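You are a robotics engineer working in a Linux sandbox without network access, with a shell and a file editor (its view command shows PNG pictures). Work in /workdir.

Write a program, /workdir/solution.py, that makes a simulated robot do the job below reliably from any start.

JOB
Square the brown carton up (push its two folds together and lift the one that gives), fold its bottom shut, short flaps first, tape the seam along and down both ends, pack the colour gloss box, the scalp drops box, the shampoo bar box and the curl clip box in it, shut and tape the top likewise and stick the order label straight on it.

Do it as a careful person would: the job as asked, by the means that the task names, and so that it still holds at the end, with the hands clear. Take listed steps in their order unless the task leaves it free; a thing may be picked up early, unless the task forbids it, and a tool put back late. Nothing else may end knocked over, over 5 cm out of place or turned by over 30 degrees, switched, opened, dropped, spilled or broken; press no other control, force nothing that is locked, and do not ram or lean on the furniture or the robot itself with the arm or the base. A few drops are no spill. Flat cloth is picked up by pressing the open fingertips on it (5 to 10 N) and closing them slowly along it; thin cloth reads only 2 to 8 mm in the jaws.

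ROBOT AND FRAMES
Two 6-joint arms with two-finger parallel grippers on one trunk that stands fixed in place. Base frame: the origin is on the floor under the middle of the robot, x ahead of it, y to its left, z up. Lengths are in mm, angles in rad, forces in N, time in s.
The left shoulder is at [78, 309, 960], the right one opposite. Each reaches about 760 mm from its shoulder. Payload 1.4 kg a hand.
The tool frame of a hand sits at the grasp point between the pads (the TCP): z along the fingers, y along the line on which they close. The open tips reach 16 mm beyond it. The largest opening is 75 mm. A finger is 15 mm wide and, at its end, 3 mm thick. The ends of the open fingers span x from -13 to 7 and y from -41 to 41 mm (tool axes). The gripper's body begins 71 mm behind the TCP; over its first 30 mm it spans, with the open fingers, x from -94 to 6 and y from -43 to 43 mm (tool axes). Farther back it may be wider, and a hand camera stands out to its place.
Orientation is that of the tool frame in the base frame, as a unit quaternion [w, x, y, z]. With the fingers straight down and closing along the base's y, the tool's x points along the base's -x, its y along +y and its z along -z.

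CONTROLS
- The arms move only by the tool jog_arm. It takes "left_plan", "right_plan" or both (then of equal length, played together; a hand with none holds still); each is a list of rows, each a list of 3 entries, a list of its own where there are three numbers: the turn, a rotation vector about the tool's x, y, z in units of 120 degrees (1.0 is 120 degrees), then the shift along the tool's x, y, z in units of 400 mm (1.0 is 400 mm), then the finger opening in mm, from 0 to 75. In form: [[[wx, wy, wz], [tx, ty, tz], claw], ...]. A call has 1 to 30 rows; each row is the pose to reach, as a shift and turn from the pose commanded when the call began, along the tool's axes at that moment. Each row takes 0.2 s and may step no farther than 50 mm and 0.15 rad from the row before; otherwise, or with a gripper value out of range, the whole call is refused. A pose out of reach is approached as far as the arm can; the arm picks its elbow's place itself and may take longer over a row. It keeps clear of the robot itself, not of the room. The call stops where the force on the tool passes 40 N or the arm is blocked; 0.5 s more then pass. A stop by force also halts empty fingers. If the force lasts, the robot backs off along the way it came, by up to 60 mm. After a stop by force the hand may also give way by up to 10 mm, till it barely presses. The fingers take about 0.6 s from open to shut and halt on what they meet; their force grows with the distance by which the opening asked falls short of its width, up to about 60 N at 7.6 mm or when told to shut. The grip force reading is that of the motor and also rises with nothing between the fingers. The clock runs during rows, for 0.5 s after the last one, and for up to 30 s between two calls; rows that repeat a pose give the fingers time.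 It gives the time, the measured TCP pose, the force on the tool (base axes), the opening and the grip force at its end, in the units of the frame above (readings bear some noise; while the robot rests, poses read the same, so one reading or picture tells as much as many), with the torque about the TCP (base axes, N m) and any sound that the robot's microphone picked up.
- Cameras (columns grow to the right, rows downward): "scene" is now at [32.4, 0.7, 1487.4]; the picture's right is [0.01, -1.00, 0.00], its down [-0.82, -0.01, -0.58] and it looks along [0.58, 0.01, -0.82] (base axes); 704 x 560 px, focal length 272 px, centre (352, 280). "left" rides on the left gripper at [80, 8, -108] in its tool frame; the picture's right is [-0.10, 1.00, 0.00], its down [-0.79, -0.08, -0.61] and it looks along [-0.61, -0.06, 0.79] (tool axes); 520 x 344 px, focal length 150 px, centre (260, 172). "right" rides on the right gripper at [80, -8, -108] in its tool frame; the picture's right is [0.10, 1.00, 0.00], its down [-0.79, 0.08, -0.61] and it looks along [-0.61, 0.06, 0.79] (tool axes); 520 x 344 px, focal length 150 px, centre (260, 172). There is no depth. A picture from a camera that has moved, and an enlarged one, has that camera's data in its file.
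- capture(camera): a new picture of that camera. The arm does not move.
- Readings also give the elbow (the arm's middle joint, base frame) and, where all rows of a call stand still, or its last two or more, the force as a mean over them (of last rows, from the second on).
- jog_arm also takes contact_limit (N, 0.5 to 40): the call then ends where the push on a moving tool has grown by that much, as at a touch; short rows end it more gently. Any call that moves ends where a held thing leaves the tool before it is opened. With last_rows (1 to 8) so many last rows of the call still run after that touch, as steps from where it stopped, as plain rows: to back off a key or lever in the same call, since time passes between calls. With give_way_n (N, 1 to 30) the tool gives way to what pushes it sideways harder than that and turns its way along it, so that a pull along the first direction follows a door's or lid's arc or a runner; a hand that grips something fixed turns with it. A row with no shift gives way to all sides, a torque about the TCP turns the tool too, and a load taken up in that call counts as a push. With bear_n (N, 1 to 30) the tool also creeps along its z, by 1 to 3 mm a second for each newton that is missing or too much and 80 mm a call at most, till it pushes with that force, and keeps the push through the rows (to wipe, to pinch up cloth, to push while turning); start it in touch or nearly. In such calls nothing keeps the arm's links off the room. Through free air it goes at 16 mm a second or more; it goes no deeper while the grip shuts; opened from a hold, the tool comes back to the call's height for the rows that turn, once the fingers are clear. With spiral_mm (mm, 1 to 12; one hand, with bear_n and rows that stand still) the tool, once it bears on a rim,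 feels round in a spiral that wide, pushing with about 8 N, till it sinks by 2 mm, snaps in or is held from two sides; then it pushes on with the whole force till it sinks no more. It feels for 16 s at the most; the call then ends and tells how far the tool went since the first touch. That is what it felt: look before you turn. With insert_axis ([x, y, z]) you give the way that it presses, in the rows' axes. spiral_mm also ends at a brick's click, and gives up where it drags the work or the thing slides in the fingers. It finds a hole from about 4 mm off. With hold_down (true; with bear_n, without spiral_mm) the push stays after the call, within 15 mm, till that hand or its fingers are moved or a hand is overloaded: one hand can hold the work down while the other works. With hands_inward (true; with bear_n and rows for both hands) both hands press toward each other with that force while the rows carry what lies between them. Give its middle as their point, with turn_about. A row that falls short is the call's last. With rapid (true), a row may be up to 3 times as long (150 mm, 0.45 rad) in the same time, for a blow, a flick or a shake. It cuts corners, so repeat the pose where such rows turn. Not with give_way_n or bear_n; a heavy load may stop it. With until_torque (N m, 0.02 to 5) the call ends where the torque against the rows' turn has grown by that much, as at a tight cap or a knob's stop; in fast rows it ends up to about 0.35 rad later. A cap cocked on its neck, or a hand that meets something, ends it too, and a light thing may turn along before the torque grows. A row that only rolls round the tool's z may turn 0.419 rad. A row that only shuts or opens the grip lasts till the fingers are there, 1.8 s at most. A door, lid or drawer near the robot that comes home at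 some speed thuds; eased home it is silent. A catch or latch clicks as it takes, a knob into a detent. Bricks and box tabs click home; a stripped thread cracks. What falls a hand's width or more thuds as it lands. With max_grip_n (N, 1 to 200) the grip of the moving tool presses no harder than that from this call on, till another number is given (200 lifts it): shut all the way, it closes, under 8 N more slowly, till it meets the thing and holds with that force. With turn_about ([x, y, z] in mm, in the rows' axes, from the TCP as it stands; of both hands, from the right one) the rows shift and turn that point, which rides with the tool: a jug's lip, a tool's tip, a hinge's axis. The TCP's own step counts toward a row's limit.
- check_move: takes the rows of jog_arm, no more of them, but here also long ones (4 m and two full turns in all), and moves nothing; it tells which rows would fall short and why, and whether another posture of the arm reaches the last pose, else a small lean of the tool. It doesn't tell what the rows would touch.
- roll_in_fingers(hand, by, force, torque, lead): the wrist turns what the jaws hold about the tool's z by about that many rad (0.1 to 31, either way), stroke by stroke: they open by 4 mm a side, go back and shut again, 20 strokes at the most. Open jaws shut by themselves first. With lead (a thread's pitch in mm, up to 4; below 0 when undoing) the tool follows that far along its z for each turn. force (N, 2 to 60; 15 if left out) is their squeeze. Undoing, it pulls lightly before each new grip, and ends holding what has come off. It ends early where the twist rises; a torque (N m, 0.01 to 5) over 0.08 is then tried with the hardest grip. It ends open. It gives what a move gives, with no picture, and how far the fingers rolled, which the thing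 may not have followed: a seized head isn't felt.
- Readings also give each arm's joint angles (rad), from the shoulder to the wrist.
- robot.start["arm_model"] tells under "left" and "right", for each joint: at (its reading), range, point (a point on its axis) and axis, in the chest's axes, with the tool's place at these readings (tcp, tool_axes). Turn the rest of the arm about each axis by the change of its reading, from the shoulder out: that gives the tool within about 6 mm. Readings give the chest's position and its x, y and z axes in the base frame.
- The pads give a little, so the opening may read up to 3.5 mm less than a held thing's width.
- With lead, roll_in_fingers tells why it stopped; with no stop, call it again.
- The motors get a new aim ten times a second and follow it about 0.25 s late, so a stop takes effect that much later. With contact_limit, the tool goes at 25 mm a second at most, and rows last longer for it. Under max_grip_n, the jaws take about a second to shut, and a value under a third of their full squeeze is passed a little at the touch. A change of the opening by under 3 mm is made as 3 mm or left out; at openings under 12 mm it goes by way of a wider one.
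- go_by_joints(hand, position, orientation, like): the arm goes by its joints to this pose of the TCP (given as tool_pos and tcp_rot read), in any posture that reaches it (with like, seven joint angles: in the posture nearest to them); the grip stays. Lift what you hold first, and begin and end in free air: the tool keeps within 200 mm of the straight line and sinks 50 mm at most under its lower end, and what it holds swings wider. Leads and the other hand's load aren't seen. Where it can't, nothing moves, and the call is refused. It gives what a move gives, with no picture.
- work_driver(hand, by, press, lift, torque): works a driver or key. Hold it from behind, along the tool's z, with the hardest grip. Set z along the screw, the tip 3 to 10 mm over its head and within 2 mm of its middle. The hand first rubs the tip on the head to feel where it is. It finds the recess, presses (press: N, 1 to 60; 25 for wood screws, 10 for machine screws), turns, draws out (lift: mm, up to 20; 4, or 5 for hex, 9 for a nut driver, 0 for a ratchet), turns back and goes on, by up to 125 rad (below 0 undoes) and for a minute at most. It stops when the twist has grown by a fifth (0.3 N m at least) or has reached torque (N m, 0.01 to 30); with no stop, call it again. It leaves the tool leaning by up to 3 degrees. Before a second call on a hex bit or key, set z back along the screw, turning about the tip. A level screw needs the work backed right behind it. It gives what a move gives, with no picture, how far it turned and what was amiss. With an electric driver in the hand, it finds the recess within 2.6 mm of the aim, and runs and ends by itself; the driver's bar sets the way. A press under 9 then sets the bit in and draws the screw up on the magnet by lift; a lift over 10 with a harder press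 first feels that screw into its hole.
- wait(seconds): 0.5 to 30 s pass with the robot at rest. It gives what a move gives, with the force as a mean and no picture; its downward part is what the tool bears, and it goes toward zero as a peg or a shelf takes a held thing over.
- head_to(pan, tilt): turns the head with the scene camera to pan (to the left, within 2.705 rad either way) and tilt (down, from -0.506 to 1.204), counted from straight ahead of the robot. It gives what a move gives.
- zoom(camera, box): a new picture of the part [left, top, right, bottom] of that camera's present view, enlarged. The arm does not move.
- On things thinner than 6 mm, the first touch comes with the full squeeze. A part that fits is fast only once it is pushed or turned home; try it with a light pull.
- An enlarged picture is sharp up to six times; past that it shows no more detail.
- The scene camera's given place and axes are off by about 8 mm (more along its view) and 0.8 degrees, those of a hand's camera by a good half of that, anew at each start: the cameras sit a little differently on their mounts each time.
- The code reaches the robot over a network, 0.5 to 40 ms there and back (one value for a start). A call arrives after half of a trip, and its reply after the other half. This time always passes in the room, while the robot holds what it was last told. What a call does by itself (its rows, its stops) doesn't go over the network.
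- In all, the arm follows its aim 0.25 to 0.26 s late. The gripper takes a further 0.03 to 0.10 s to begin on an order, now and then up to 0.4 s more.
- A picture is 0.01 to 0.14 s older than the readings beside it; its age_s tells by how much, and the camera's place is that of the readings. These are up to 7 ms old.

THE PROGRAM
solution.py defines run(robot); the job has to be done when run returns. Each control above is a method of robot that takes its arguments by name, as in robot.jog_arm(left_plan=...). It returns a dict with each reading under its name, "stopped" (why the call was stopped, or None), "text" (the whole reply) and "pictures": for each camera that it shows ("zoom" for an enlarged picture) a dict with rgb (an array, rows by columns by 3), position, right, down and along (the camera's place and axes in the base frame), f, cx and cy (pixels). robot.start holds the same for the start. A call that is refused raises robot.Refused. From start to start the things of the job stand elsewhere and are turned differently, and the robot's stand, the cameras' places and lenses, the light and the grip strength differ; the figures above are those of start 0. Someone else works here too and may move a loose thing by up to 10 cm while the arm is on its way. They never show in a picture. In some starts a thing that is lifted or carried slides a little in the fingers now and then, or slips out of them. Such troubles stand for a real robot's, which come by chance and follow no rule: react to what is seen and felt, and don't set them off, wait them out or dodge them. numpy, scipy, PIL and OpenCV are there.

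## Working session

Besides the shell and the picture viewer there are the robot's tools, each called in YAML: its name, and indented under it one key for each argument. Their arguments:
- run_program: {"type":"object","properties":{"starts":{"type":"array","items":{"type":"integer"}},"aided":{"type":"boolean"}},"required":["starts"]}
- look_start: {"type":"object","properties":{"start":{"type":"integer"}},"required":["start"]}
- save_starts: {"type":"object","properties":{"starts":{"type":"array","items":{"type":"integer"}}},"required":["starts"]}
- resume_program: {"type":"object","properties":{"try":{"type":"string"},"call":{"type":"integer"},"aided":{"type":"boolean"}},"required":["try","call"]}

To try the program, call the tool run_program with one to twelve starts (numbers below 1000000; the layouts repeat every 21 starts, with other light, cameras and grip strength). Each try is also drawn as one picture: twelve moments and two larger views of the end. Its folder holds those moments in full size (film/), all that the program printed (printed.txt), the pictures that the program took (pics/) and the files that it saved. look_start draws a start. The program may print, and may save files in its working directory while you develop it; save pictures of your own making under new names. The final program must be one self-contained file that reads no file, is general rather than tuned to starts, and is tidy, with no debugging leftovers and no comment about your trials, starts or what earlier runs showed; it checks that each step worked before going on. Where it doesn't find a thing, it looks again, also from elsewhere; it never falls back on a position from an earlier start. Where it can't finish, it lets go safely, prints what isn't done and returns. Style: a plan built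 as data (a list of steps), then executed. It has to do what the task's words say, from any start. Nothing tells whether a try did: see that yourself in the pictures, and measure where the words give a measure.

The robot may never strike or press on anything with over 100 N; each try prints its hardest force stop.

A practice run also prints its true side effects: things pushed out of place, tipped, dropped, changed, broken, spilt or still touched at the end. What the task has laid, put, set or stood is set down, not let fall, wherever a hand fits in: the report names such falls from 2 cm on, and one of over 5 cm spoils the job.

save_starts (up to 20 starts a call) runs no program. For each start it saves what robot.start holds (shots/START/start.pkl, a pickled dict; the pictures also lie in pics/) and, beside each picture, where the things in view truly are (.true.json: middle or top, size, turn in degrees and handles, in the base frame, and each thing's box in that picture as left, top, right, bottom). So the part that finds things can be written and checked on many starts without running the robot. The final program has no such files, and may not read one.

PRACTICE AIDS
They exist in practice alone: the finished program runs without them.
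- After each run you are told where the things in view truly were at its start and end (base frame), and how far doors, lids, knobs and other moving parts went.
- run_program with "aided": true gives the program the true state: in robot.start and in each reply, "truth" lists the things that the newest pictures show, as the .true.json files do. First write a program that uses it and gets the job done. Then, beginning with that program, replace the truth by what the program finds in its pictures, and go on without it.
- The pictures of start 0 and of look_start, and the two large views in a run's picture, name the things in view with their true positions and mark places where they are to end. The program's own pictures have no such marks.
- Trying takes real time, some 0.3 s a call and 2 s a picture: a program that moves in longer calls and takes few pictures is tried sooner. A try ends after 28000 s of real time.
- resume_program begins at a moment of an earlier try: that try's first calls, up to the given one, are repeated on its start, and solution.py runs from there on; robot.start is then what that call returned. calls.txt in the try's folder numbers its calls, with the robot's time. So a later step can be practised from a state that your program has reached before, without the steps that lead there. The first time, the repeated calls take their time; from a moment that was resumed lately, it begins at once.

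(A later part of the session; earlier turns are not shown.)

```bash
cd /workdir && cat src/30_things.py src/40_eyes.py src/45_fit.py
```

```text
# ---------------------------------------------------------------- the things of the job

TABLE = 740.0
LENGTH, WIDTH, HEIGHT, BOARD, FLAP = 220.0, 150.0, 96.0, 3.5, 76.0
WALLS = ("front", "right", "back", "left")
LONG, SHORT = WALLS[::2], WALLS[1::2]
BOTTOM, TOP = -1, 1
BOXES = {"colour gloss box": (36, 125, 36), "scalp drops box": (36, 100, 36), "shampoo bar box": (50, 70, 30), "curl clip box": (45, 65, 25)}
LABEL = "order label"
TRUNK = [standing(0, 0, 0, 0, (100, 100, 1550)), standing(10, 0, 832, 0, (304, 864, 29))]


@dataclass
class Carton:
    """Its axes run along the front wall from right to left, from front to back, and from bottom to top.

    The angle between its walls is 2 when it is flat; a flap's angle is 0 in line with its wall and 90 when shut.
    """
    centre: np.ndarray
    axes: np.ndarray
    angle: float = 90.0
    flaps: dict = field(default_factory=lambda: dict.fromkeys(product(WALLS, (BOTTOM, TOP)), 0.0))
    goods: dict = field(default_factory=dict)

    @property
    def shell(self):
        return Solid(self.centre, self.axes, vec(LENGTH, WIDTH, HEIGHT))

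    @property
    def along(self):
        return self.axes[:, 0]

    @property
    def yaw(self):
        return azimuth(self.along)

    def creases(self):
        """The middles of the four creases between the walls, from the front wall's left end round."""
        long, short = LENGTH * self.along, WIDTH * (sin(self.angle) * self.axes[:, 1] - cos(self.angle) * self.along)
        return [self.centre + (i * long + j * short) / 2 for i, j in ((1, -1), (-1, -1), (-1, 1), (1, 1))]

    def wall(self, name):
        """A wall, with its x along it, its y inward and its z toward the top."""
        k = WALLS.index(name)
        a, b = (self.creases() * 2)[k:k + 2]
        axes = frame(self.axes[:, 2], x=a - b)
        return Solid((a + b) / 2 - axes[:, 1] * BOARD / 2, axes, vec(norm(a - b), BOARD, HEIGHT - (0, 8)[k % 2]))

    def hinge(self, name, end):
        """The middle of a flap's crease, the way its wall runs on from there, and the way inward."""
        wall = self.wall(name)
        return wall.at(0, 0, end * wall.size[2] / 2), end * wall.axes[:, 2], wall.axes[:, 1]

    def on_flap(self, name, end, angle, radius, off=0.0):
        """A point so far from a flap's crease and so far off its outer face, with the flap at this angle."""
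        point, on, inward = self.hinge(name, end)
        return point + radius * (cos(angle) * on + sin(angle) * inward) + (BOARD / 2 + off) * (sin(angle) * on - cos(angle) * inward)

    def flap(self, name, end):
        wall, point = self.wall(name), self.hinge(name, end)[0]
        middle = self.on_flap(name, end, self.flaps[name, end], FLAP / 2, -BOARD / 2)
        return Solid(middle, frame(middle - point, x=wall.axes[:, 0]), vec(wall.size[0] - 4, BOARD, FLAP))

    def solids(self):
        return [self.wall(name) for name in WALLS] + [self.flap(*key) for key in self.flaps]

    def holds(self, thing):
        return self.axes[2, 2] > 0.9 and bool((np.abs(self.shell.local(thing).centre[:2]) < self.shell.size[:2] / 2).all())

    def floor(self):
        return min(solid.corners()[:, 2].min() for solid in self.solids())

    def put(self, xy, axes=None, **changes):
        """The same carton at rest on the table somewhere else."""
        there = replace(self, centre=vec(xy[0], xy[1], 0), axes=self.axes if axes is None else axes, **changes)
        return replace(there, centre=there.centre + (TABLE - there.floor()) * EZ)

    def placed(self, x, y, yaw, **changes):
        return self.put((x, y), rot(EZ, yaw - self.yaw) @ self.axes, **changes)

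    def folded(self, names, end, angle):
        return replace(self, flaps={**self.flaps, **{(name, end): angle for name in names}})

    def sheared(self, angle):
        """At another angle, with the front wall where it is."""
        there = replace(self, angle=angle)
        return replace(there, centre=self.centre + self.creases()[0] - there.creases()[0])


# The tape gun, in its own axes: from the handle to the roller, toward the blade's side, and up as it lies.
GUN, GUN_WEIGHT, GUN_MASS_CENTRE = "tape gun", 4.5, vec(18, -2, -2)
HANDLE, ROLL, ROLLER = vec(-50, -17.5, -4), vec(36, 10, -2), vec(141.5, -49.5, -2)
GUN_SPHERES = np.array([(u, -17.5, -2, 18) for u in range(-140, -30, 22)] + [(*(ROLL + 30 * heading(a)), 33) for a in range(0, 360, 60)]
                       + [(141.5, -49.5, n, 13) for n in (-16, 0, 16)] + [(100, -30, -18, 18), (122, -35, -14, 17), (122, -32, 12, 15)])
# ---------------------------------------------------------------- the cameras

@dataclass
class Picture:
    """A picture with its camera's place, its axes (right, down, along) as columns, and the pixels that the arms may hide."""
    camera: str
    rgb: np.ndarray
    p: np.ndarray
    R: np.ndarray
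    f: float
    c: np.ndarray
    hidden: np.ndarray = None

    @classmethod
    def given(cls, camera, shot):
        return cls(camera, np.asarray(shot["rgb"], np.uint8), vec(*shot["position"]),
                   frame(shot["along"], x=vec(*shot["right"])), shot["f"], vec(shot["cx"], shot["cy"]) - 0.5)

    @property
    def size(self):
        return np.array(self.rgb.shape[1::-1])

    @cached_property
    def hsv(self):
        return cv2.cvtColor(cv2.GaussianBlur(self.rgb / np.float32(255), (0, 0), 1), cv2.COLOR_RGB2HSV).transpose(2, 0, 1)

    @cached_property
    def tones(self):
        """Brightness and, magnified, two colour differences, all as ratios."""
        logs = np.log(cv2.GaussianBlur(self.rgb.astype(np.float32), (0, 0), 0.7) + 25)
        return logs @ np.float32([(0.33, 2, 0.5), (0.33, -2, 0.5), (0.33, 0, -1)])

    def depth(self, points):
        return (points - self.p) @ self.R[:, 2]

    def pixels(self, points):
        d = (points - self.p) @ self.R
        return self.c + self.f * d[..., :2] / np.maximum(d[..., 2:], 1)

    def beyond(self, pixels):
        """Points far out on the rays through these pixels."""
        return self.p + 3000 * ((pixels - self.c) / self.f @ self.R[:, :2].T + self.R[:, 2])

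    def covered(self, spheres):
        """The pixels in which any of the spheres shows."""
        mask = np.zeros(self.rgb.shape[:2], np.uint8)
        ring = np.array([heading(a) for a in range(0, 360, 30)])
        for *centre, radius in spheres:
            if self.depth(vec(*centre)) > radius + 2:
                rim = centre + radius * ring @ frame(centre - self.p, y=self.R[:, 1]).T
                cv2.fillConvexPoly(mask, np.clip(self.pixels(rim), -9999, 9999).astype(np.int32), 1)
        return mask > 0


class Eyes:
    """Takes pictures and tells where they were truly taken from."""

    def __init__(self, body):
        self.body = body
        self.whole = {camera: Picture.given(camera, shot) for camera, shot in body.robot.start["pictures"].items()}
        self.mounts = {"scene": (ZERO, np.eye(3))}
        for hand, arm in body.arms.items():
            p, R = chain(hand, arm.reading)[:2]
            self.mounts[hand] = (self.whole[hand].p - p) @ R, R.T @ self.whole[hand].R

    def placed(self, picture):
        bearer = self.body.arms.get(picture.camera, self.whole["scene"])
        offset, axes = self.mounts[picture.camera]
        return replace(picture, p=bearer.p + bearer.R @ offset, R=bearer.R @ axes)

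    def correct(self, mounts, joints):
        self.mounts = mounts
        for hand, arm in self.body.arms.items():
            arm.zero, arm.shift = joints[hand]
            arm.read(self.body.last)
            arm.goal = replace(arm.goal, p=arm.p, R=arm.R)

    def turn_head(self, pan, tilt):
        self.body.take(self.body.robot.head_to(pan=pan, tilt=tilt))
        self.whole["scene"] = Picture.given("scene", self.body.robot.capture(camera="scene")["pictures"]["scene"])

    def look(self, camera, target=None, span=None):
        """A new picture: the whole view, or one so many mm wide round the target."""
        if camera in SIDE:
            self.body.wait(0.5)
        if target is None:
            shot = self.body.robot.capture(camera=camera)["pictures"][camera]
        else:
            whole = self.placed(self.whole[camera])
            half = whole.size / 2 * np.clip(span * whole.f / max(whole.depth(target), 1) / whole.size[0], 1 / 6, 1)
            middle = np.clip(whole.pixels(target), half, whole.size - half)
            box = np.r_[middle - half, middle + half].round().astype(int).tolist()
            shot = self.body.robot.zoom(camera=camera, box=box)["pictures"]["zoom"]
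        picture = self.placed(Picture.given(camera, shot))
        return replace(picture, hidden=picture.covered(self.body.spheres()))


def sample(image, pixels):
    return cv2.remap(image, pixels.astype(np.float32), None, cv2.INTER_LINEAR, borderMode=cv2.BORDER_REPLICATE)


def landmarks(picture):
    """Marks that can be told again from elsewhere: their rays in the camera's axes, and what they look like.

    They are sought in a stereographic copy, where a wide lens does not stretch them.
    """
    scale = 2 * picture.f * (1.0 if picture.camera == "scene" else 2.2)
    rim = (np.array(list(product((0, 0.5, 1), repeat=2))) * picture.size - picture.c) / picture.f
    rim = scale * rim / (1 + np.sqrt(1 + (rim**2).sum(1, keepdims=True)))

    def rays(xy):
        s = (xy + rim.min(0)) / scale
        n = (s**2).sum(-1, keepdims=True)
        return np.concatenate([2 * s, 1 - n], -1) / (1 + n)

    grid = rays(np.stack(np.meshgrid(*map(np.arange, np.ptp(rim, axis=0))), -1))
    source = (grid[..., :2] / grid[..., 2:] * picture.f + picture.c).astype(np.float32)
    grey = cv2.remap(cv2.cvtColor(picture.rgb, cv2.COLOR_RGB2GRAY), source, None, cv2.INTER_CUBIC)
    mask = cv2.erode(cv2.remap(255 * (~picture.hidden).astype(np.uint8), source, None, cv2.INTER_NEAREST), np.ones((9, 9), np.uint8))
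    marks, looks = cv2.SIFT_create(2500, contrastThreshold=0.02, enable_precise_upscale=True).detectAndCompute(grey, mask)
    if looks is None:
        return np.empty((0, 3)), np.empty((0, 128), np.float32)
    return rays(np.array([mark.pt for mark in marks])), np.sqrt(looks / looks.sum(1, keepdims=True))


def skew(p, ray, other_p, other_ray):
    """By what angle two rays miss each other."""
    base = (other_p - p) / np.linalg.norm(other_p - p, axis=-1, keepdims=True)
    normal, other_normal = np.cross(base, ray), np.cross(base, other_ray)
    return (normal * other_ray).sum(-1) / np.sqrt((normal**2 + other_normal**2).sum(-1) + 1e-4)


def pair_up(pictures, marks):
    """The marks seen in two pictures from different places: the two pictures' numbers and the two rays."""
    pairs = []
    for a, b in combinations(range(len(pictures)), 2):
        if norm(pictures[a].p - pictures[b].p) < 60 or min(len(marks[a][0]), len(marks[b][0])) < 8:
            continue
        unlike = 1 - marks[a][1] @ marks[b][1].T
        i, j = np.arange(len(unlike)), unlike.argmin(1)
        best, second = np.partition(unlike, 1, axis=1)[:, :2].T
        rays, other_rays = marks[a][0], marks[b][0][j]
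        good = (unlike.argmin(0)[j] == i) & (best < 0.6 * second) & (best < 0.12)
        good &= np.abs(skew(pictures[a].p, rays @ pictures[a].R.T, pictures[b].p, other_rays @ pictures[b].R.T)) < 0.17
        if good.sum() >= 8:
            pairs.append((np.full(good.sum(), a), np.full(good.sum(), b), rays[good], other_rays[good]))
    if not pairs:
        raise Failed("the cameras show nothing in common")
    return [np.concatenate(part) for part in zip(*pairs)]


def adjust(poses, doubt, pairs):
    """The errors, each about as large as its doubt, for which the cameras' poses make the pairs of rays meet; and how many then do."""
    a, b, rays, other_rays = pairs
    x = np.zeros(len(doubt))
    columns = np.hstack([6 * a[:, None] + np.arange(6), 6 * b[:, None] + np.arange(6)]).ravel()
    for slack in (0.08, 0.05, 0.03, 0.015, 0.008, 0.004, 0.003, 0.002, 0.002, 0.002):
        p, R = poses(x * doubt)
        nudged = [poses((x + 0.01 * step) * doubt) for step in np.eye(len(x))]
        motion = np.array([np.hstack([p2 - p, rotvec(R2 @ R.transpose(0, 2, 1))]).ravel() for p2, R2 in nudged]).T / 0.01
        u, v = np.einsum("nij,nj->ni", R[a], rays), np.einsum("nij,nj->ni", R[b], other_rays)
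        miss = skew(p[a], u, p[b], v)
        by_shift = [(skew(p[a] + 1e-3 * axis, u, p[b], v) - miss) / 1e-3 for axis in np.eye(3)]
        by_turn = [(skew(p[a], u + 1e-6 * np.cross(axis, u), p[b], v) - miss) / 1e-6 for axis in np.eye(3)]
        by_other_turn = [(skew(p[a], u, p[b], v + 1e-6 * np.cross(axis, v)) - miss) / 1e-6 for axis in np.eye(3)]
        weight = 1 / (1 + (miss / slack)**2) / slack / 3
        slopes = np.column_stack(by_shift + by_turn + [-s for s in by_shift] + by_other_turn) * weight[:, None]
        J = sparse.csr_matrix((slopes.ravel(), columns, np.arange(0, slopes.size + 1, 12)), shape=(len(miss), 6 * len(p)))
        x -= np.linalg.solve(motion.T @ (J.T @ J).toarray() @ motion + np.eye(len(x)), motion.T @ (J.T @ (miss * weight)) + x)
    met = np.abs(miss) < 0.004
    return x * doubt, np.bincount(np.r_[a[met], b[met]], minlength=len(p))


def calibrate(eyes, shots):
    """Find the errors of the joints, of the arms' places and of the cameras' mounts from pictures of the same things.

    Each shot is a picture, the joint readings of the arm that took it, and its landmarks. It gives the pictures with their true places.
    """
    arms, pictures = eyes.body.arms, [picture for picture, _, _ in shots]
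    mount_doubt, arm_doubt = vec(3, 3, 3, 0.007, 0.007, 0.007), vec(0.012, 0.012, 0.012, 0.05, 0.04, 0.04, 10, 10, 6)
    doubt = np.r_[2 * mount_doubt, mount_doubt, mount_doubt, arm_doubt, arm_doubt]

    def errors(x):
        parts = np.split(x, (6, 12, 18, 27))
        mounts = {camera: (eyes.mounts[camera][0] + e[:3], turned(e[3:]) @ eyes.mounts[camera][1]) for camera, e in zip(("scene", *SIDE), parts)}
        return mounts, {hand: (arms[hand].zero + e[:6], arms[hand].shift + e[6:]) for hand, e in zip(SIDE, parts[3:])}

    def poses(x):
        mounts, joints = errors(x)
        out = []
        for picture, reading, _ in shots:
            p, R = eyes.whole["scene"].p, eyes.whole["scene"].R
            if picture.camera in SIDE:
                zero, shift = joints[picture.camera]
                p, R = chain(picture.camera, reading + zero + droop(picture.camera, reading))[:2]
                p = p + shift
            out.append((p + R @ mounts[picture.camera][0], R @ mounts[picture.camera][1]))
        return [np.array(part) for part in zip(*out)]

    x, met = adjust(poses, doubt, pair_up(pictures, [marks for _, _, marks in shots]))
    log('met', met)
    if min(sum(count > 40 for count, picture in zip(met, pictures) if picture.camera == hand) for hand in SIDE) < 7:
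        raise Failed("the cameras do not agree")
    placed = [replace(picture, p=p, R=R) for picture, p, R in zip(pictures, *poses(x))]
    eyes.correct(*errors(x))
    return placed




# ---------------------------------------------------------------- finding things in pictures

def ramp(value, low, high):
    return np.clip((value - low) / (high - low), 0, 1).astype(np.float32)


def hued(hue, spread, vivid):
    """Tells for each pixel, from 0 to 1, how well it has this hue and at least this saturation."""
    def tint(picture):
        h, s, v = picture.hsv
        return ramp(np.abs(wrap(h - hue)), spread + 4, spread - 4) * ramp(s, 0.6 * vivid, vivid) * ramp(v, 0.1, 0.2)
    return tint


def cardboard(picture):
    """Board is yellower and lighter than the other browns in view."""
    h, s, v = picture.hsv
    brown = hued(31, 19, 0.25)(picture) * ramp(s, 0.75, 0.65)
    shade = h + 12 * np.log(v + 0.02)
    middle = np.percentile(shade[brown > 0.5], (20, 97)).mean() if (brown > 0.5).any() else 0
    return brown * ramp(shade, middle - 5, middle + 5)


def white(picture):
    h, s, v = picture.hsv
    return ramp(s, 0.25, 0.15) * ramp(v, 0.45, 0.6)


def round_about(place, reach):
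    return np.column_stack([place[:2] - reach, place[:2] + reach])


def spots(picture, tint, parts, area, yaws):
    """Places on the table (x, y, yaw), the best first, where these parts, given about the origin,
    would cover what has this tint and leave bare what is round them."""
    height = np.mean([part.centre[2] for part in parts])
    eye = picture.p - vec(*np.mean(area, 1), 0)
    radius = max(np.linalg.norm(part.corners() - height * EZ, axis=1).max() for part in parts) * 1.4
    cell = max(3.0, radius / 60)
    half = int(radius / cell) + 6
    grid = np.stack(np.meshgrid(*(np.arange(low - half * cell, high + half * cell, cell) for low, high in area), [height], indexing="ij"), -1)[:, :, 0]
    pixels = picture.pixels(grid)
    plan = sample(tint(picture) * ~picture.hidden, pixels) * ((pixels >= 0) & (pixels < picture.size)).all(-1)
    rays = 3 * np.stack(np.meshgrid(*[cell * np.arange(-half, half + 1)] * 2, [height], indexing="ij"), -1).reshape(-1, 3) - 2 * eye
    matches = []
    for yaw in yaws:
        inside = np.any([part.hides(eye @ rot(EZ, yaw), rays @ rot(EZ, yaw)) for part in parts], 0).reshape(2 * half + 1, -1)
        ring = ndimage.binary_dilation(inside, iterations=5) & ~inside
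        matches.append(cv2.filter2D(plan, -1, inside / inside.sum() - ring / ring.sum())[half:-half, half:-half])
    match, turn, grid = np.max(matches, 0), np.argmax(matches, 0), grid[half:-half, half:-half, :2]
    enough, places = max(0.6 * match.max(), 0.12), []
    while match.max() >= enough and len(places) < 6:
        best = np.unravel_index(match.argmax(), match.shape)
        places.append(vec(*grid[best], yaws[turn[best]]))
        match[np.linalg.norm(grid - grid[best], axis=-1) < 80] = 0
    return places


class Tracing:
    """The edges of some solids that a picture should show, and how much like an edge it looks across each, within so many mm."""

    def __init__(self, picture, solids, others, tint, reach):
        self.picture = picture
        scale = picture.f / max(picture.depth(np.mean([solid.centre for solid in solids], 0)), 80)
        self.mark(solids, others, max(4.0, 6 / scale))
        self.span = int(reach * scale) + 3
        self.profiles = self.across(solids, tint, max(0.6, scale * reach / 12)) if len(self.owner) else np.zeros((0, 2 * self.span + 1))

    def mark(self, solids, others, spacing):
        picture, marks = self.picture, []
        for k, solid in enumerate(solids):
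            for a, b in solid.edges(picture.p):
                count = int(norm(b - a) / spacing + 0.7)
                marks += [(k, *(a + (i + 0.5) / count * (b - a)), *(solid.axes @ (b - a) / count)) for i in range(count)]
        marks = np.array(marks).reshape(-1, 7)
        self.owner, self.local = marks[:, 0].astype(int), marks[:, 1:4]
        points = self.points(solids)
        at = picture.pixels(points)
        run = picture.pixels(points + marks[:, 4:] / 2) - picture.pixels(points - marks[:, 4:] / 2)
        length = np.linalg.norm(run, axis=1)
        self.open = (length > 1.5) & (picture.depth(points) > 40) & ~np.any([s.hides(picture.p, points) for s in solids + others], 0)
        column, row = np.clip(at, 0, picture.size - 1).astype(int).T
        shown = self.open & ((at > 3) & (at < picture.size - 4)).all(1) & ~picture.hidden[row, column]
        self.owner, self.local, self.at, self.run = self.owner[shown], self.local[shown], at[shown], run[shown]
        self.normal = (run[shown] / length[shown, None]) @ [(0, 1), (-1, 0)]

    def points(self, solids):
        centres, axes = (np.array([getattr(solid, k) for solid in solids])[self.owner] for k in ("centre", "axes"))
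        return centres + np.einsum("nij,nj->ni", axes, self.local)

    def across(self, solids, tint, blur):
        picture = self.picture
        lines = self.at[:, None] + np.arange(-self.span - 1, self.span + 2)[:, None] * self.normal[:, None]

        def read(image):
            return np.mean([sample(image, lines + f * self.run[:, None]) for f in (-0.6, -0.3, 0, 0.3, 0.6)], 0)

        tones = read(picture.tones)
        contrast = np.linalg.norm(tones[:, 2:] - tones[:, :-2], axis=2)
        profiles = contrast**2 / (contrast**2 + 0.08**2)
        profiles = profiles * (0.6 + 0.4 * contrast / ndimage.maximum_filter1d(contrast + 1e-6, 7, axis=1))
        if tint is not None:
            beside = [picture.beyond(self.at + side * 2 * self.normal) for side in (1, -1)]
            inward = np.subtract(*(np.any([solid.hides(picture.p, rays) for solid in solids], 0).astype(float) for rays in beside))
            step = ndimage.gaussian_filter1d(read(tint(picture))[:, 1:-1], 1.5 * blur + 0.5, axis=1, order=1) * 2.5 * (1.5 * blur + 0.5)
            profiles = profiles + inward[:, None] * step
        return ndimage.gaussian_filter1d(profiles, blur, axis=1)

    def offsets(self, solids):
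        """How far, in pixels, the edges of these solids lie from the marked ones."""
        return ((self.picture.pixels(self.points(solids)) - self.at) * self.normal).sum(1)

    def scores(self, offsets):
        place = np.clip(offsets + self.span, 0, 2 * self.span - 1e-6)
        low, rows = place.astype(int), np.arange(len(self.owner))
        return self.profiles[rows, low] * (1 - place + low) + self.profiles[rows, low + 1] * (place - low)


def fit(shape, guess, doubt, pictures, others=(), tint=None, reaches=(30, 10, 4)):
    """The values, within some of their doubt of the guess, for which the edges of shape's solids lie on edges in the pictures.

    It also gives how well they then do, about 0.2 where there is nothing and over 0.5 where the thing is.
    """
    rng, x, doubt = np.random.default_rng(0), np.zeros(len(guess)), vec(*doubt)
    for reach in reaches:
        tracings = [Tracing(picture, shape(guess + x * doubt), list(others), tint, reach) for picture in pictures]
        nudged = [shape(guess + (x + 0.01 * step) * doubt) for step in np.eye(len(x))]
        slopes = [np.array([tracing.offsets(solids) / 0.01 for solids in nudged]) for tracing in tracings]
        spread = np.minimum(1.5, 0.6 / (np.hstack([np.abs(slope) / tracing.span for slope, tracing in zip(slopes, tracings)]).max(1, initial=1e-6)))
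        best = np.zeros(len(x))
        for size in np.geomspace(1, 0.04, 22):
            trials = best + size * spread * rng.normal(size=(160, len(x))) * (rng.random((160, len(x))) < rng.random((160, 1))**2 + 1 / len(x))
            trials[0] = best
            score = sum(tracing.scores(trials @ slope).sum(1) for slope, tracing in zip(slopes, tracings))
            best = trials[np.argmax(score - 0.5 * ((x + trials)**2).sum(1))]
        x = x + best
    scores = np.concatenate([tracing.scores(best @ slope) for slope, tracing in zip(slopes, tracings)])
    return guess + x * doubt, float(scores.sum() / (len(scores) + 10))


def block(centre, size, kind=Solid, axes=np.eye(3)):
    return kind(vec(*centre), axes, vec(*size))


@dataclass
class Kind:
    """What a thing looks like, and how well its edges must fit for it to count as seen.

    Its parts are given in its own axes: those that show, those that have its tint, and those that take room.
    """
    size: tuple
    tint: callable = None
    sure: float = 0.8
    foot: float = TABLE
    yaws: range = range(-90, 90, 5)
    shown: list = None
    tinted: list = None
    bulk: list = None

    def __post_init__(self):
        self.shown = self.shown or [block(ZERO, self.size)]
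        self.tinted, self.bulk = self.tinted or self.shown, self.bulk or self.shown

    def at(self, x, y, yaw, rise=0.0):
        return standing(x, y, self.foot + rise, yaw, self.size)

    def parts(self, place):
        return [self.at(*place).bears(part) for part in self.shown]

    def guesses(self, area, picture):
        """Places in the area where it may be; each is tried again by itself, as the camera sees it from there."""
        parts = [self.at(0, 0, 0).bears(part) for part in self.tinted]
        return [again for place in spots(picture, self.tint, parts, area, self.yaws)
                for again in spots(picture, self.tint, parts, round_about(place, 30), self.yaws)[:1]]

    def confirm(self, place, pictures, others):
        """Its place (x, y, yaw, and if given its rise) near this one, as the pictures show it; None if it is not there."""
        place, score = fit(self.parts, place, (6, 6, 3, 4)[:len(place)], pictures, others, self.tint, (14, 7, 3))
        log('   confirm', place, round(score, 2))
        return place if score > self.sure else None

    def seek(self, area, pictures, others):
        """Its place in this area of the first picture; None if it is not there."""
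        reach, guesses = np.clip(max(self.size) / 6, 20, 60), self.guesses(area, pictures[0])
        for starts in (guesses, [place + vec(0, 0, turn * self.yaws.step) for place in guesses[:2] for turn in (-12, -6, 6, 12, 18)]):
            rough = [fit(self.parts, place, (reach / 2, reach / 2, 2 * self.yaws.step), pictures[:1] + pictures[1::3], others, self.tint, (reach, reach / 3, 6))
                     for place in starts]
            found = self.confirm(max(rough, key=lambda pair: pair[1])[0], pictures, others) if rough else None
            if found is not None:
                return found
        return None


def kind_of(carton):
    """The carton in its present shape."""
    yaw = round(azimuth(carton.along))
    return Kind((LENGTH, WIDTH, 0), cardboard, 0.5, 0.0, range(yaw - 45, yaw + 46, 5), carton.placed(0, 0, 0).solids())


GUN_RED = [block((-90, -17.5, -1), (128, 25, 22)), block(ROLL + 24 * EZ, (75, 75, 1), Drum)]
EASEL = block((-29, 0, 0), (2, 420, 297), axes=rot(EY, 27))
KINDS = {
    **{name: Kind(size, hued(*tint)) for (name, size), tint in zip(BOXES.items(), ((264, 18, 0.3), (145, 28, 0.25), (56, 11, 0.35), (322, 27, 0.17)))},
    GUN: Kind((307, 125, 58), hued(0, 12, 0.45), 0.68, yaws=range(-180, 180, 5), tinted=GUN_RED,
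              shown=GUN_RED + [block(ROLL, (107, 107, 48), Drum), block(ROLLER, (24, 24, 54), Drum), block(ROLL + 26 * EZ, (28, 28, 5), Drum)],
              bulk=[block((-90, -17.5, -4), (128, 25, 40)), block(ROLL, (100, 100, 58)), block((110, -35, 0), (87, 55, 58))]),
    LABEL: Kind((114, 76, 0.8), white, 0.9, TABLE + 74.6),
    "label feeder": Kind((118, 120, 75)),
    "leaflet": Kind((193, 420, 265), white, 0.8, yaws=range(-30, 31, 3), shown=[EASEL], tinted=[block((-45, 0, -125), (110, 430, 2))],
                    bulk=[replace(EASEL, size=vec(8, 420, 297)), block((67, 0, 0), (60, 420, 265))]),
    "table": Kind((700, 1200, 25), hued(27, 13, 0.38), 0.45, TABLE - 25, range(-2, 3))}


def kind_for(name, thing):
    """A box looks as its present size has it, whichever face it lies on."""
    return Kind(tuple(thing.size), KINDS[name].tint) if name in BOXES else KINDS[name]
```

```bash
cd /workdir && cat src/60_job.py src/62_survey.py src/64_carry.py
```

```text
# ---------------------------------------------------------------- the job

PARKED = {hand: Way(vec(170, 560 * side, 1000), rot(EZ, 60 * side) @ DOWN) for hand, side in SIDE.items()}


@dataclass
class Held:
    """A thing in a hand: where it was taken from, and how it sits in the tool's axes."""
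    name: str
    hand: str
    origin: Solid
    seat: Solid

    def at(self, thing, force=ZERO):
        """The waypoint that brings it to this place."""
        R = thing.axes @ self.seat.axes.T
        return Way(thing.centre - R @ self.seat.centre, R, 0.0, force, ZERO)


class Job:
    """What is known of the table, and the means to look and to move."""

    def __init__(self, robot):
        self.body = Body(robot)
        self.eyes = Eyes(self.body)
        self.things = {}
        self.carton = Carton(ZERO, np.column_stack([EY, EZ, EX]), 2.0)
        self.held = self.work_spot = self.packing_spot = self.lane = self.gun_home = None
        self.taped = set()

    def solids(self, *without):
        solids = TRUNK + [thing.bears(part) for name, thing in self.things.items() if name not in without for part in kind_for(name, thing).bulk]
        return solids + ([] if "carton" in without else self.carton.solids())

    def screens(self, name):
        """What may stand between a camera and this thing."""
        goods = [self.carton.shell.bears(box) for box in self.carton.goods.values()]
        return self.solids(name, "table", *((GUN, "label feeder") if name == LABEL else ()))[len(TRUNK):] + goods

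    def top(self, margin=0):
        """The table's top: from where to where it reaches in x and in y."""
        corners = self.things["table"].corners()[:, :2]
        return np.column_stack([np.sort(corners, 0)[3] + margin, np.sort(corners, 0)[4] - margin])

    def on_table(self, solids):
        """How far within the table's rim these solids lie."""
        points, (low, high) = np.vstack([solid.corners()[:, :2] for solid in solids]), self.top().T
        return min((points - low).min(), (high - points).min())

    def idle(self, hand):
        return not self.body.arms[hand].goal.force.any() and not (self.held and self.held.hand == hand)

    def travel(self, exact=0, without=(), **goals):
        """Through free air; a hand that has nothing to do gets out of the way."""
        away = {h: PARKED[h] for h, arm in self.body.arms.items() if self.idle(h) and norm(arm.goal.p - PARKED[h].p) > 1}
        self.body.travel(self.solids(*without), exact, **{**away, **goals})

    def park(self, *hands):
        self.body.travel(self.solids(), **{hand: PARKED[hand] for hand in hands or SIDE})

    def aim(self, stations, options):
        """For each hand, those of its optional tool axes with which it takes its stations most easily, apart from the other hand; and the ease.

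        stations(hand, axes) gives the waypoints, each among its solids.
        """
        ranked = {}
        for hand, choices in options.items():
            eases = [(least(self.body.eases(hand, stations(hand, R))), R) for R in choices]
            ranked[hand] = [(ease, R, [self.body.arms[hand].spheres_at(way)[6:] for way, _ in stations(hand, R)])
                            for ease, R in sorted(eases, key=lambda pair: pair[1][2, 2] / 20 - pair[0])[:60]]

        def checks(choice):
            yield from (ease for ease, _, _ in choice)
            for one, other in combinations(choice, 2):
                yield from (apart(a, b) / 25 for a, b in zip(one[2], other[2]))

        choice, ease = best_of([(sum(1 + R[2, 2] for _, R, _ in choice) / 40, choice) for choice in product(*ranked.values())], checks)
        log("aim", round(ease, 2), [(h[0], round(e, 2), R[:, 2].round(2).tolist(), R[:, 0].round(2).tolist()) for h, (e, R, _) in zip(ranked, choice or ())])
        return {hand: R for hand, (_, R, _) in zip(ranked, choice or ())}, ease


def least(eases):
    """The least of some eases, 1 at most; one under 0 is bad enough."""
    low = 1.0
    for ease in eases:
        low = min(low, ease)
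        if low < 0:
            break
    return low


def feasible(found, what):
    """What a search found, if it can be done at all."""
    option, ease = found
    if ease < 0.05:
        raise Failed(f"no way to {what}")
    return option


@lru_cache(maxsize=None)
def downward(most):
    """Tool axes that lean by up to so much from straight down, to all sides and at every roll."""
    leans = [(0, 0)] + [(lean, side) for lean in range(12, most + 1, 12) for side in np.linspace(0, 360, 6 + lean // 4, endpoint=False)]
    return [rot(heading(side + 90), -lean) @ rot(EZ, roll) @ DOWN for lean, side in leans for roll in range(0, 360, 30)]


def astride(across, leans=range(-60, 61, 5)):
    """Tool axes that close along this level line, at any lean."""
    return [frame(rot(across, lean) @ -EZ, y=side * across) for lean in leans for side in (1, -1)]


def view(job, hand, target, toward, distance, span):
    """A picture of the target from a hand's camera, looking past its fingers and what they hold in about this direction."""
    arm, other, solids = job.body.arms[hand], job.body.arms[OTHER[hand]], job.solids()
    (eye, axes), other = job.eyes.mounts[hand], other.spheres_at(other.goal)
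    own = np.vstack([hand_spheres(hand, round(arm.goal.grip))[:-3], arm.load.spheres])
    ranges = np.linalg.norm(own[:, :3] - eye, axis=1)
    rays = [rot(EY, up) @ rot(axes[:, 1], aside) @ axes[:, 2] for up, aside in product((0, 15, 30), (-45, -30, 0, 30, 45))]
    rays = [ray for ray in rays if (np.arccos((own[:, :3] - eye) @ ray / ranges) - np.arcsin(np.minimum(own[:, 3] / ranges, 1))).min() > 0.12]
    straight = frame(toward, x=vec(0.3, 0.2, 0.9))
    options = []
    for lean, ray, roll in product((0, 20, 40), rays, range(0, 360, 30)):
        for side in range(0, 360, 45 if lean else 360):
            R = straight @ rot(heading(side), lean) @ rot(EZ, roll) @ frame(ray, y=EY).T
            way = Way(target - R @ (eye + distance * ray), R, arm.goal.grip)
            options.append((lean / 100 + norm(arm.solve(way) - arm.q) / 8, way))

    def checks(way):
        yield from job.body.eases(hand, [(way, solids)])
        yield min(gaps(arm.spheres_at(way), solids).min() / 25, apart(arm.spheres_at(way), other) / 60)

    job.travel(**{hand: feasible(best_of(options, checks), "get a good view")})
    return job.eyes.look(hand, target, span)


def clear_picture(job, solids, span, movable=tuple(SIDE)):
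    """A picture of these solids from the head, with an arm parked first if it hides much of them and is free to go."""
    points = np.vstack([solid.outline()[:, :3] for solid in solids])
    whole, arms = job.eyes.placed(job.eyes.whole["scene"]), job.body.arms
    column, row = np.clip(whole.pixels(points), 0, whole.size - 1).astype(int).T
    hiding = [hand for hand in movable if whole.covered(arms[hand].spheres(arms[hand].q, arms[hand].width))[row, column].mean() > 0.12]
    if hiding:
        job.park(*hiding)
    return job.eyes.look("scene", points.mean(0), span)


def search(job, name, kinds, place):
    """Which of its looks a thing has, and where it is: it is sought where it last was, then round about, then all over the table, then by each hand."""
    others, middle, near = job.screens(name), vec(*place[:2], TABLE), round_about(place, 130)
    picture = clear_picture(job, kinds[0].parts(place), 320 + max(kinds[0].size))
    found = kinds[0].confirm(place, [picture], others)
    if found is not None:
        return kinds[0], found

    def glances():
        yield near, picture
        job.park()
        yield job.top(), job.eyes.look("scene")
        for hand in SIDE:
            with suppress(Failed):
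                yield round_about(place, 250), view(job, hand, middle, unit(level(middle - shoulder_of(hand))) - 1.5 * EZ, 330, 900)

    for area, picture in glances():
        for kind in kinds:
            found = kind.seek(area, [picture], others)
            if found is not None:
                return kind, found
    raise Failed(f"the {name} is not to be seen")


def find(job, name):
    thing = job.things[name]
    kind, place = search(job, name, [kind_for(name, thing)], place_of(thing))
    job.things[name] = kind.at(*place)
    return job.things[name]


def seen_from(job, hand, name, thing):
    """The exact place of a thing that should lie here, as the hand over it sees it; None if it is not there."""
    kind = replace(kind_for(name, thing), foot=thing.centre[2] - thing.size[2] / 2)
    found = kind.confirm(np.r_[place_of(thing), 0], [job.eyes.look(hand, thing.centre, 2.2 * max(thing.size))], job.screens(name))
    return None if found is None else kind.at(*found)


def fit_carton(job, known, picture, flaps, shear):
    """The carton as the picture shows it near this guess, and how well it fits."""
    def carton(v):
        return known.placed(*v[:3], angle=v[3], flaps={**known.flaps, **dict(zip(flaps, v[4:]))})

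    guess = np.r_[place_of(known), known.angle, [known.flaps[key] for key in flaps]]
    found, score = fit(lambda v: carton(v).solids(), guess, (10, 10, 4, shear, *[10] * len(flaps)), [picture], job.screens("carton"), cardboard, (28, 12, 6, 3))
    return carton(found), score


def measure(job, *guesses, flaps=(), shear=0.0, movable=tuple(SIDE)):
    """Look at the carton from the head, and note how it stands: as known, or as one of these guesses.

    These flaps may have moved, and its squareness by about shear.
    """
    guesses = (job.carton, *guesses)

    def best(guesses):
        picture = clear_picture(job, guesses[0].solids(), 560, movable)
        return max((fit_carton(job, guess, picture, flaps, shear) for guess in guesses), key=lambda pair: pair[1])

    carton, score = best(guesses)
    if score < 0.38 and len(movable) == 2:
        kinds = [kind_of(guess) for guess in guesses]
        kind, place = search(job, "carton", kinds, place_of(job.carton))
        carton, score = best([guess.placed(*place) for guess, its in zip(guesses, kinds) if its is kind])
    if score < 0.34:
        raise Failed("the carton is not as it should be")
    job.carton = carton
    return carton


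# ---------------------------------------------------------------- the first look round

# Joint angles that show the table from many sides and tell each joint's error from the others', well above what lies there.
POSTURES = {
    "left": [(-0.17, 1.2, 0.63, 1.24, 0.41, 0.94), (0.65, 0.6, 0.86, 1.3, 1.88, 1.24), (1.05, 0.82, 0.94, 1.23, 2.56, 1.65),
             (0.08, 0.31, 2.66, -1.27, 0.78, 1.67), (0.52, -0.03, 2.76, -1.2, 1.46, 1.48), (-0.1, 0.48, 2.34, -1.15, 0.32, -1.11),
             (0.19, 0.12, 2.8, -1.2, 0.72, -1.73), (1.13, 0.95, 1.13, 1.23, 2.78, -0.91), (1.05, 0.77, 1.2, 1.23, 2.18, -0.58),
             (0.29, 0.54, 1.44, 1.2, 1.06, -1.67)],
    "right": [(-0.62, 0.75, 1.43, 1.29, 0.66, 0.88), (-0.55, 0.41, 2.07, 1.02, 0.35, 1.37), (0.73, 0.9, 0.85, 1.14, 2.18, 0.29),
              (0.76, 0.84, 0.61, 0.91, 2.85, 1.85), (-0.04, 0.09, 2.51, -1.25, 0.61, 1.37), (0.81, -0.22, 2.81, -1.15, 2.08, 0.88),
              (0.24, -0.02, 2.81, -1.29, 2.4, -0.73), (1.11, 0.28, 2.61, -0.99, 2.8, -1.69), (0.72, 0.55, 1.76, 1.19, 2.91, -1.71),
              (0.11, 0.36, 1.23, 1.32, 1.51, -1.21)]}
IN_FRONT = ((250, 850), (-500, 450))
UNSEEN = TRUNK + [standing(800, 0, 0, 0, (1150, 2000, 835)), standing(800, -250, 0, 0, (440, 700, 1030))]


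def look_round(job):
    """Take pictures from the head and from both hands, and learn the robot's own errors from them."""
    body, eyes = job.body, job.eyes

    def shot(picture):
        arm = body.arms.get(picture.camera)
        return picture, arm and arm.reading, landmarks(picture)

    body.travel(UNSEEN, **PARKED)
    eyes.turn_head(-0.15, 0.95)
    shots = [shot(eyes.look("scene", vec(*spot), 620)) for spot in ((720, -230, 860), (560, 100, 770), (500, -420, 760))]
    for hand, postures in POSTURES.items():
        for q in postures:
            body.travel(UNSEEN, **{hand: Way(*body.arms[hand].pose(q))})
            shots.append(shot(eyes.look(hand)))
        body.travel(UNSEEN, **{hand: PARKED[hand]})
    return calibrate(eyes, shots)


def set_level(job, pictures):
    """The pictures do not tell how high the robot stands, but the height at which the things on the table then show does."""
    rises = []
    for kind in (kind_of(job.carton), *(KINDS[name] for name in BOXES)):
        for place in kind.guesses(IN_FRONT, pictures[0])[:1]:
            place, score = fit(kind.parts, np.r_[place, 0], (8, 8, 5, 8), pictures, [], kind.tint, (30, 10, 4))
            rises += [place[3]] * (score > kind.sure)
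    if len(rises) < 2:
        raise Failed("the things of the job are not to be seen")
    log('rises', np.array(rises))
    drop = np.median(rises) * EZ
    job.eyes.correct({**job.eyes.mounts, "scene": (job.eyes.mounts["scene"][0] - drop @ job.eyes.whole["scene"].R, job.eyes.mounts["scene"][1])},
                     {hand: (arm.zero, arm.shift - drop) for hand, arm in job.body.arms.items()})
    return [replace(picture, p=picture.p - drop) for picture in pictures]


def survey(job):
    pictures = look_round(job)
    pictures = set_level(job, [job.eyes.look("scene")] + pictures)

    def seek(name, kind, area):
        place = kind.seek(area, pictures, [])
        if place is None:
            raise Failed(f"the {name} is not to be seen")
        return place

    def note(name, area):
        job.things[name] = KINDS[name].at(*seek(name, KINDS[name], area))

    note("table", ((500, 850), (-420, 50)))
    (near, far), (right, left) = job.top()
    note("leaflet", ((near + 300, far - 70), (right + 200, left - 200)))
    for name in (LABEL, GUN, *BOXES):
        note(name, job.top())
    job.carton = job.carton.placed(*seek("carton", kind_of(job.carton), job.top(40)))
    job.things["label feeder"] = KINDS["label feeder"].at(*job.things[LABEL].at(26, 0, 0)[:2], job.things[LABEL].yaw)
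# ---------------------------------------------------------------- taking, carrying and dragging

PACKING_REACH = 515.0


@dataclass(eq=False)
class Hold:
    """The tool's place and axes in a thing's own axes, the thing's width there, and by how much the jaws open wider."""
    p: np.ndarray
    R: np.ndarray
    width: float
    spare: float

    def on(self, thing, share=1.0):
        return Way(thing.at(*self.p), thing.axes @ self.R, min(self.width + share * self.spare, OPEN), ZERO, ZERO)


def on_handle(lean, side, back=0):
    return Hold(HANDLE - back * EX, frame(sin(lean) * EX - cos(lean) * EZ, y=side * EY), 22, 44)


def holds_of(name, size):
    """The ways to take a thing from above, each with its cost."""
    if name == GUN:
        return [(abs(lean) / 400 + back / 100, on_handle(lean, side, back)) for lean, side, back in product(range(-20, 41, 10), (1, -1), (0, 25))]
    holds = []
    for shift, lean, side in product((0, -0.15, 0.15, -0.3, 0.3), (0, -10, 10, -20, 20, -32, 32, -45, 45, -56, 56), (1, -1)):
        R = frame(rot(EX, lean) @ -EZ, y=side * EX)
        holds.append((abs(shift) / 3 + abs(lean) / 600, Hold(vec(0, shift * size[1], size[2] / 2 - 15) - TIP * R[:, 2], R, size[0], 24)))
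    return holds


def load_of(name, seat):
    if name == GUN:
        return Load(GUN_WEIGHT, seat.at(*GUN_MASS_CENTRE), np.array([(*seat.at(*sphere[:3]), sphere[3]) for sphere in GUN_SPHERES]))
    return Load(0.6, seat.centre, np.array([(*seat.at(0, f * seat.size[1], 0), 0.62 * seat.size[0]) for f in (-0.35, 0, 0.35)]))


def rise_from(job, thing):
    """How far a thing must rise to be clear of what is round it."""
    return job.carton.centre[2] + HEIGHT / 2 + FLAP + 14 - thing.corners()[:, 2].min() if job.carton.holds(thing) else 55.0


def hold_eases(job, name, thing, hand, hold, share):
    """How easily a hand takes or leaves a thing at this place, with the jaws so far open."""
    way, solids = hold.on(thing, share), job.solids(name)
    yield from job.body.eases(hand, [(way.moved(f * rise_from(job, thing) * EZ), solids) for f in (0, 1, 0.3, 0.6)], job.carton.holds(thing))
    yield gaps(job.body.arms[hand].spheres_at(way)[:6], job.solids(name, "table")).min() / 4 + 0.6


def best_carry(job, name, thing, goals, hands=tuple(SIDE), enough=np.inf):
    """The hand, the hold and the goal, of these (cost, goal) pairs, with which the thing is most easily carried; and the ease."""
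    picks = [(cost, hand, hold, least(hold_eases(job, name, thing, hand, hold, 1))) for hand in hands for cost, hold in holds_of(name, thing.size)]

    def checks(option):
        hand, hold, goal, ease = option
        yield ease
        yield from hold_eases(job, name, goal, hand, hold, 0.25)

    options = [(cost + more, (hand, hold, goal, ease)) for cost, hand, hold, ease in picks if ease > 0 for more, goal in goals]
    option, ease = best_of(options, checks, enough)
    return option and option[:3], ease


def either_way(box, cost=0.0):
    return [(cost, replace(box, axes=box.axes @ rot(EZ, turn))) for turn in (0, 180)]


def take(job, name, hand, hold):
    body, arm, known = job.body, job.body.arms[hand], job.things[name]
    job.travel(exact=1, **{hand: hold.on(known).moved(55 * EZ)})
    thing = seen_from(job, hand, name, known)
    if thing is None:
        raise Failed(f"the {name} is no longer where it was")
    body.move(**{hand: hold.on(thing).moved(26 * EZ)}, step=15, exact=1)
    body.move(**{hand: hold.on(thing)}, step=10, exact=2, tag='down')
    if arm.miss()[0] > 8:
        raise Failed(f"the fingers do not get round the {name}")
    body.move(**{hand: Way(grip=0.0)}, hold=9, max_grip_n=200 if name == GUN else 14, tag='shut')
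    if abs(arm.width - hold.width + 1) > 4:
        raise Failed(f"the {name} is not in the fingers")
    job.held = Held(name, hand, thing, arm.tool.local(thing))
    arm.load = load_of(name, job.held.seat)
    del job.things[name]
    body.move(**{hand: arm.goal.moved(60 * EZ)}, step=12, hold=1, tag='lift')
    check_held(job)


def check_held(job):
    if job.body.arms[job.held.hand].width < 3:
        raise Failed(f"the {job.held.name} has slipped out")


def reseat(job):
    """See how the thing now sits in the fingers: it may have slid or turned between them."""
    check_held(job)
    held, arm = job.held, job.body.arms[job.held.hand]
    kind = kind_for(held.name, held.seat)
    picture = job.eyes.look(held.hand)

    def seat(v):
        return Solid(v[:3], turned(v[3:]), ZERO).bears(held.seat)

    v, score = fit(lambda v: [arm.tool.bears(seat(v)).bears(part) for part in kind.shown], np.zeros(6), (5, 1, 5, 0.01, 0.07, 0.01),
                   [picture], [], kind.tint, (16, 7, 3))
    log('   reseat', v[:3], np.degrees(v[3:]), round(score, 2)); seat_truth(job, seat(v))
    if score > 0.6:
        held.seat = seat(v)
        arm.load = load_of(held.name, held.seat)


def put(job, goal):
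    body, held, rise = job.body, job.held, rise_from(job, goal)
    hand, arm = held.hand, job.body.arms[held.hand]
    job.travel(exact=1, **{hand: held.at(goal).moved(rise * EZ)})
    reseat(job)
    way = held.at(goal)
    for height in np.arange(rise, 30, -55):
        body.move(**{hand: way.moved(height * EZ)}, step=12, exact=1, tag='lower')
    body.move(**{hand: way.moved(6 * EZ)}, step=10, exact=2, tag='low')
    check_held(job)
    if arm.miss()[0] > 12:
        raise Failed(f"the {held.name} does not get down to its place")
    arm.load = Load()
    body.move(**{hand: way.moved(ZERO, -1.5 * EZ)}, step=3, hold=2, tag='set')
    free = replace(way, grip=min(arm.width + (40 if held.name == GUN else 12), OPEN))
    body.move(**{hand: free}, hold=2, max_grip_n=200)
    job.held, job.things[held.name] = None, goal
    body.move(**{hand: free.moved(25 * EZ)}, step=8, exact=1, tag='free')
    body.move(**{hand: free.moved(rise * EZ)}, step=15)


def carry(job, name, hand, hold, goal):
    log('carry', name, hand, hold.p, hold.R[:, 2].round(2).tolist(), place_of(job.things[name]), '->', place_of(goal))
    take(job, name, hand, hold)
    put(job, goal)


def plan_drag(job, name, courses):
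    among = job.solids(), job.solids(name)
    return job.aim(lambda h, R: [(touching(courses[h][k], -EZ, R), among[k]) for k in (0, -1)], dict.fromkeys(courses, downward(48)))


def drag(job, name, courses, force):
    """Drag a thing over the table with a fingertip of one or both hands pressed on it, through each hand's points."""
    body, R = job.body, feasible(plan_drag(job, name, courses), f"drag the {name}")

    def at(k, push):
        return {h: touching(points[k], -EZ, R[h], push) for h, points in courses.items()}

    job.travel(**at(0, -35))
    body.move(**at(0, -8), exact=2)
    body.move(**at(0, force), hold=1, tag='press')
    body.move(**{h: [touching(b, -EZ, R[h], force).moved(ZERO, force * (0.3 * unit(b - a + 1e-6) - EZ)) for a, b in zip(points, points[1:])]
                 for h, points in courses.items()}, step=6, hold=1, tag='slid')
    body.move(**at(-1, 0))
    body.move(**at(-1, -40))


def grid(*ranges):
    return [vec(*values) for values in product(*(np.arange(*limits) for limits in ranges))]


def drag_box(job, name, point, shift):
    points = [point, point + shift]
    hand = max(SIDE, key=lambda h: plan_drag(job, name, {h: points})[1] - max(norm(p - shoulder_of(h)) for p in points) / 300)
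    drag(job, name, {hand: points}, 8)


def draw_near(job, name):
    """Drag a box that neither hand can take to where one can."""
    box, others = job.things[name], job.solids(name, "table")

    def checks(shift):
        yield job.on_table([box.moved(shift)]) / 15
        yield clearance([box.moved(f * shift) for f in (0.3, 0.6, 1)], others) / 8
        yield best_carry(job, name, box.moved(shift), [(0, box.moved(shift))], enough=1)[1]

    shifts = [far * heading(way) for far in (50, 80, 110, 140) for way in range(100, 261, 16)]
    shift = feasible(best_of([(norm(shift) / 400, shift) for shift in shifts], checks, 1), f"get at the {name}")
    log('draw near', name, box.centre, shift)
    drag_box(job, name, box.at(0, 0, box.size[2] / 2) - box.size[0] / 5 * unit(shift), shift)
    job.things[name] = box.moved(shift)


def plan_aside(job, name):
    """The carry that takes a box to a free place left of the carton's work, within easy reach of the left hand; and its ease."""
    (near, _), (_, left) = job.top()
    box, others, goals = job.things[name], job.solids(name, "table"), []
    for x, y, turn in grid((near + 40, 640, 25), (job.lane + 20, left - 20, 25), (-20, 21, 20)):
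        out = vec(x, y, 0) - level(shoulder_of("left"))
        spot = standing(x, y, TABLE, azimuth(out) - 90 + turn, box.size)
        if job.on_table([spot]) > 10 and spot.corners()[:, 1].min() > job.lane and (room := clearance([spot], others)) > 26:
            cost = max(abs(norm(out) - 420) - 70, 0) / 300 + abs(turn) / 200 + min(room, 80) / 600 + (left - y) / 1500
            goals += either_way(spot, cost)
    return best_carry(job, name, box, goals, enough=0.9)


def set_aside(job, name):
    for _ in range(3):
        how, ease = plan_aside(job, name)
        if ease > 0.25:
            return carry(job, name, *how)
        draw_near(job, name)
        find(job, name)
    raise Failed(f"no way to set the {name} aside")


def make_room(job):
    """Choose where the carton is to be worked on and where to be packed, and set the boxes that lie in its way aside."""
    fixed, near = job.solids("carton", "table", *BOXES), job.top()[0, 0]
    wanted = vec(max(near + 85, 420), -150)

    def checks(xy):
        yield (gaps(np.array([(*xy, z, 0) for z in (760, 820, 900)]), fixed).min() - 140) / 30

    spots = grid((near + 85, wanted[0] + 1, 5), (-250, -50, 10))
    job.work_spot = feasible(best_of([(norm(xy - wanted) / 300, xy) for xy in spots], checks), "stand the carton on the table")
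    ahead = max(near + 65, 380) - shoulder_of("left")[0]
    job.packing_spot = shoulder_of("left")[:2] + vec(ahead, -np.sqrt(PACKING_REACH**2 - ahead**2))
    job.lane = max(job.work_spot[1] + 190, job.packing_spot[1] + 165, job.carton.creases()[0][1] + 100)
    log('spots', job.work_spot, job.packing_spot, 'lane', job.lane)
    for name in BOXES:
        find(job, name)
    while strays := [name for name in BOXES if job.things[name].corners()[:, 1].min() < job.lane - 12]:
        name = max(strays, key=lambda name: plan_aside(job, name)[1] - job.things[name].centre[0] / 5000)
        set_aside(job, name)
        find(job, name)
```

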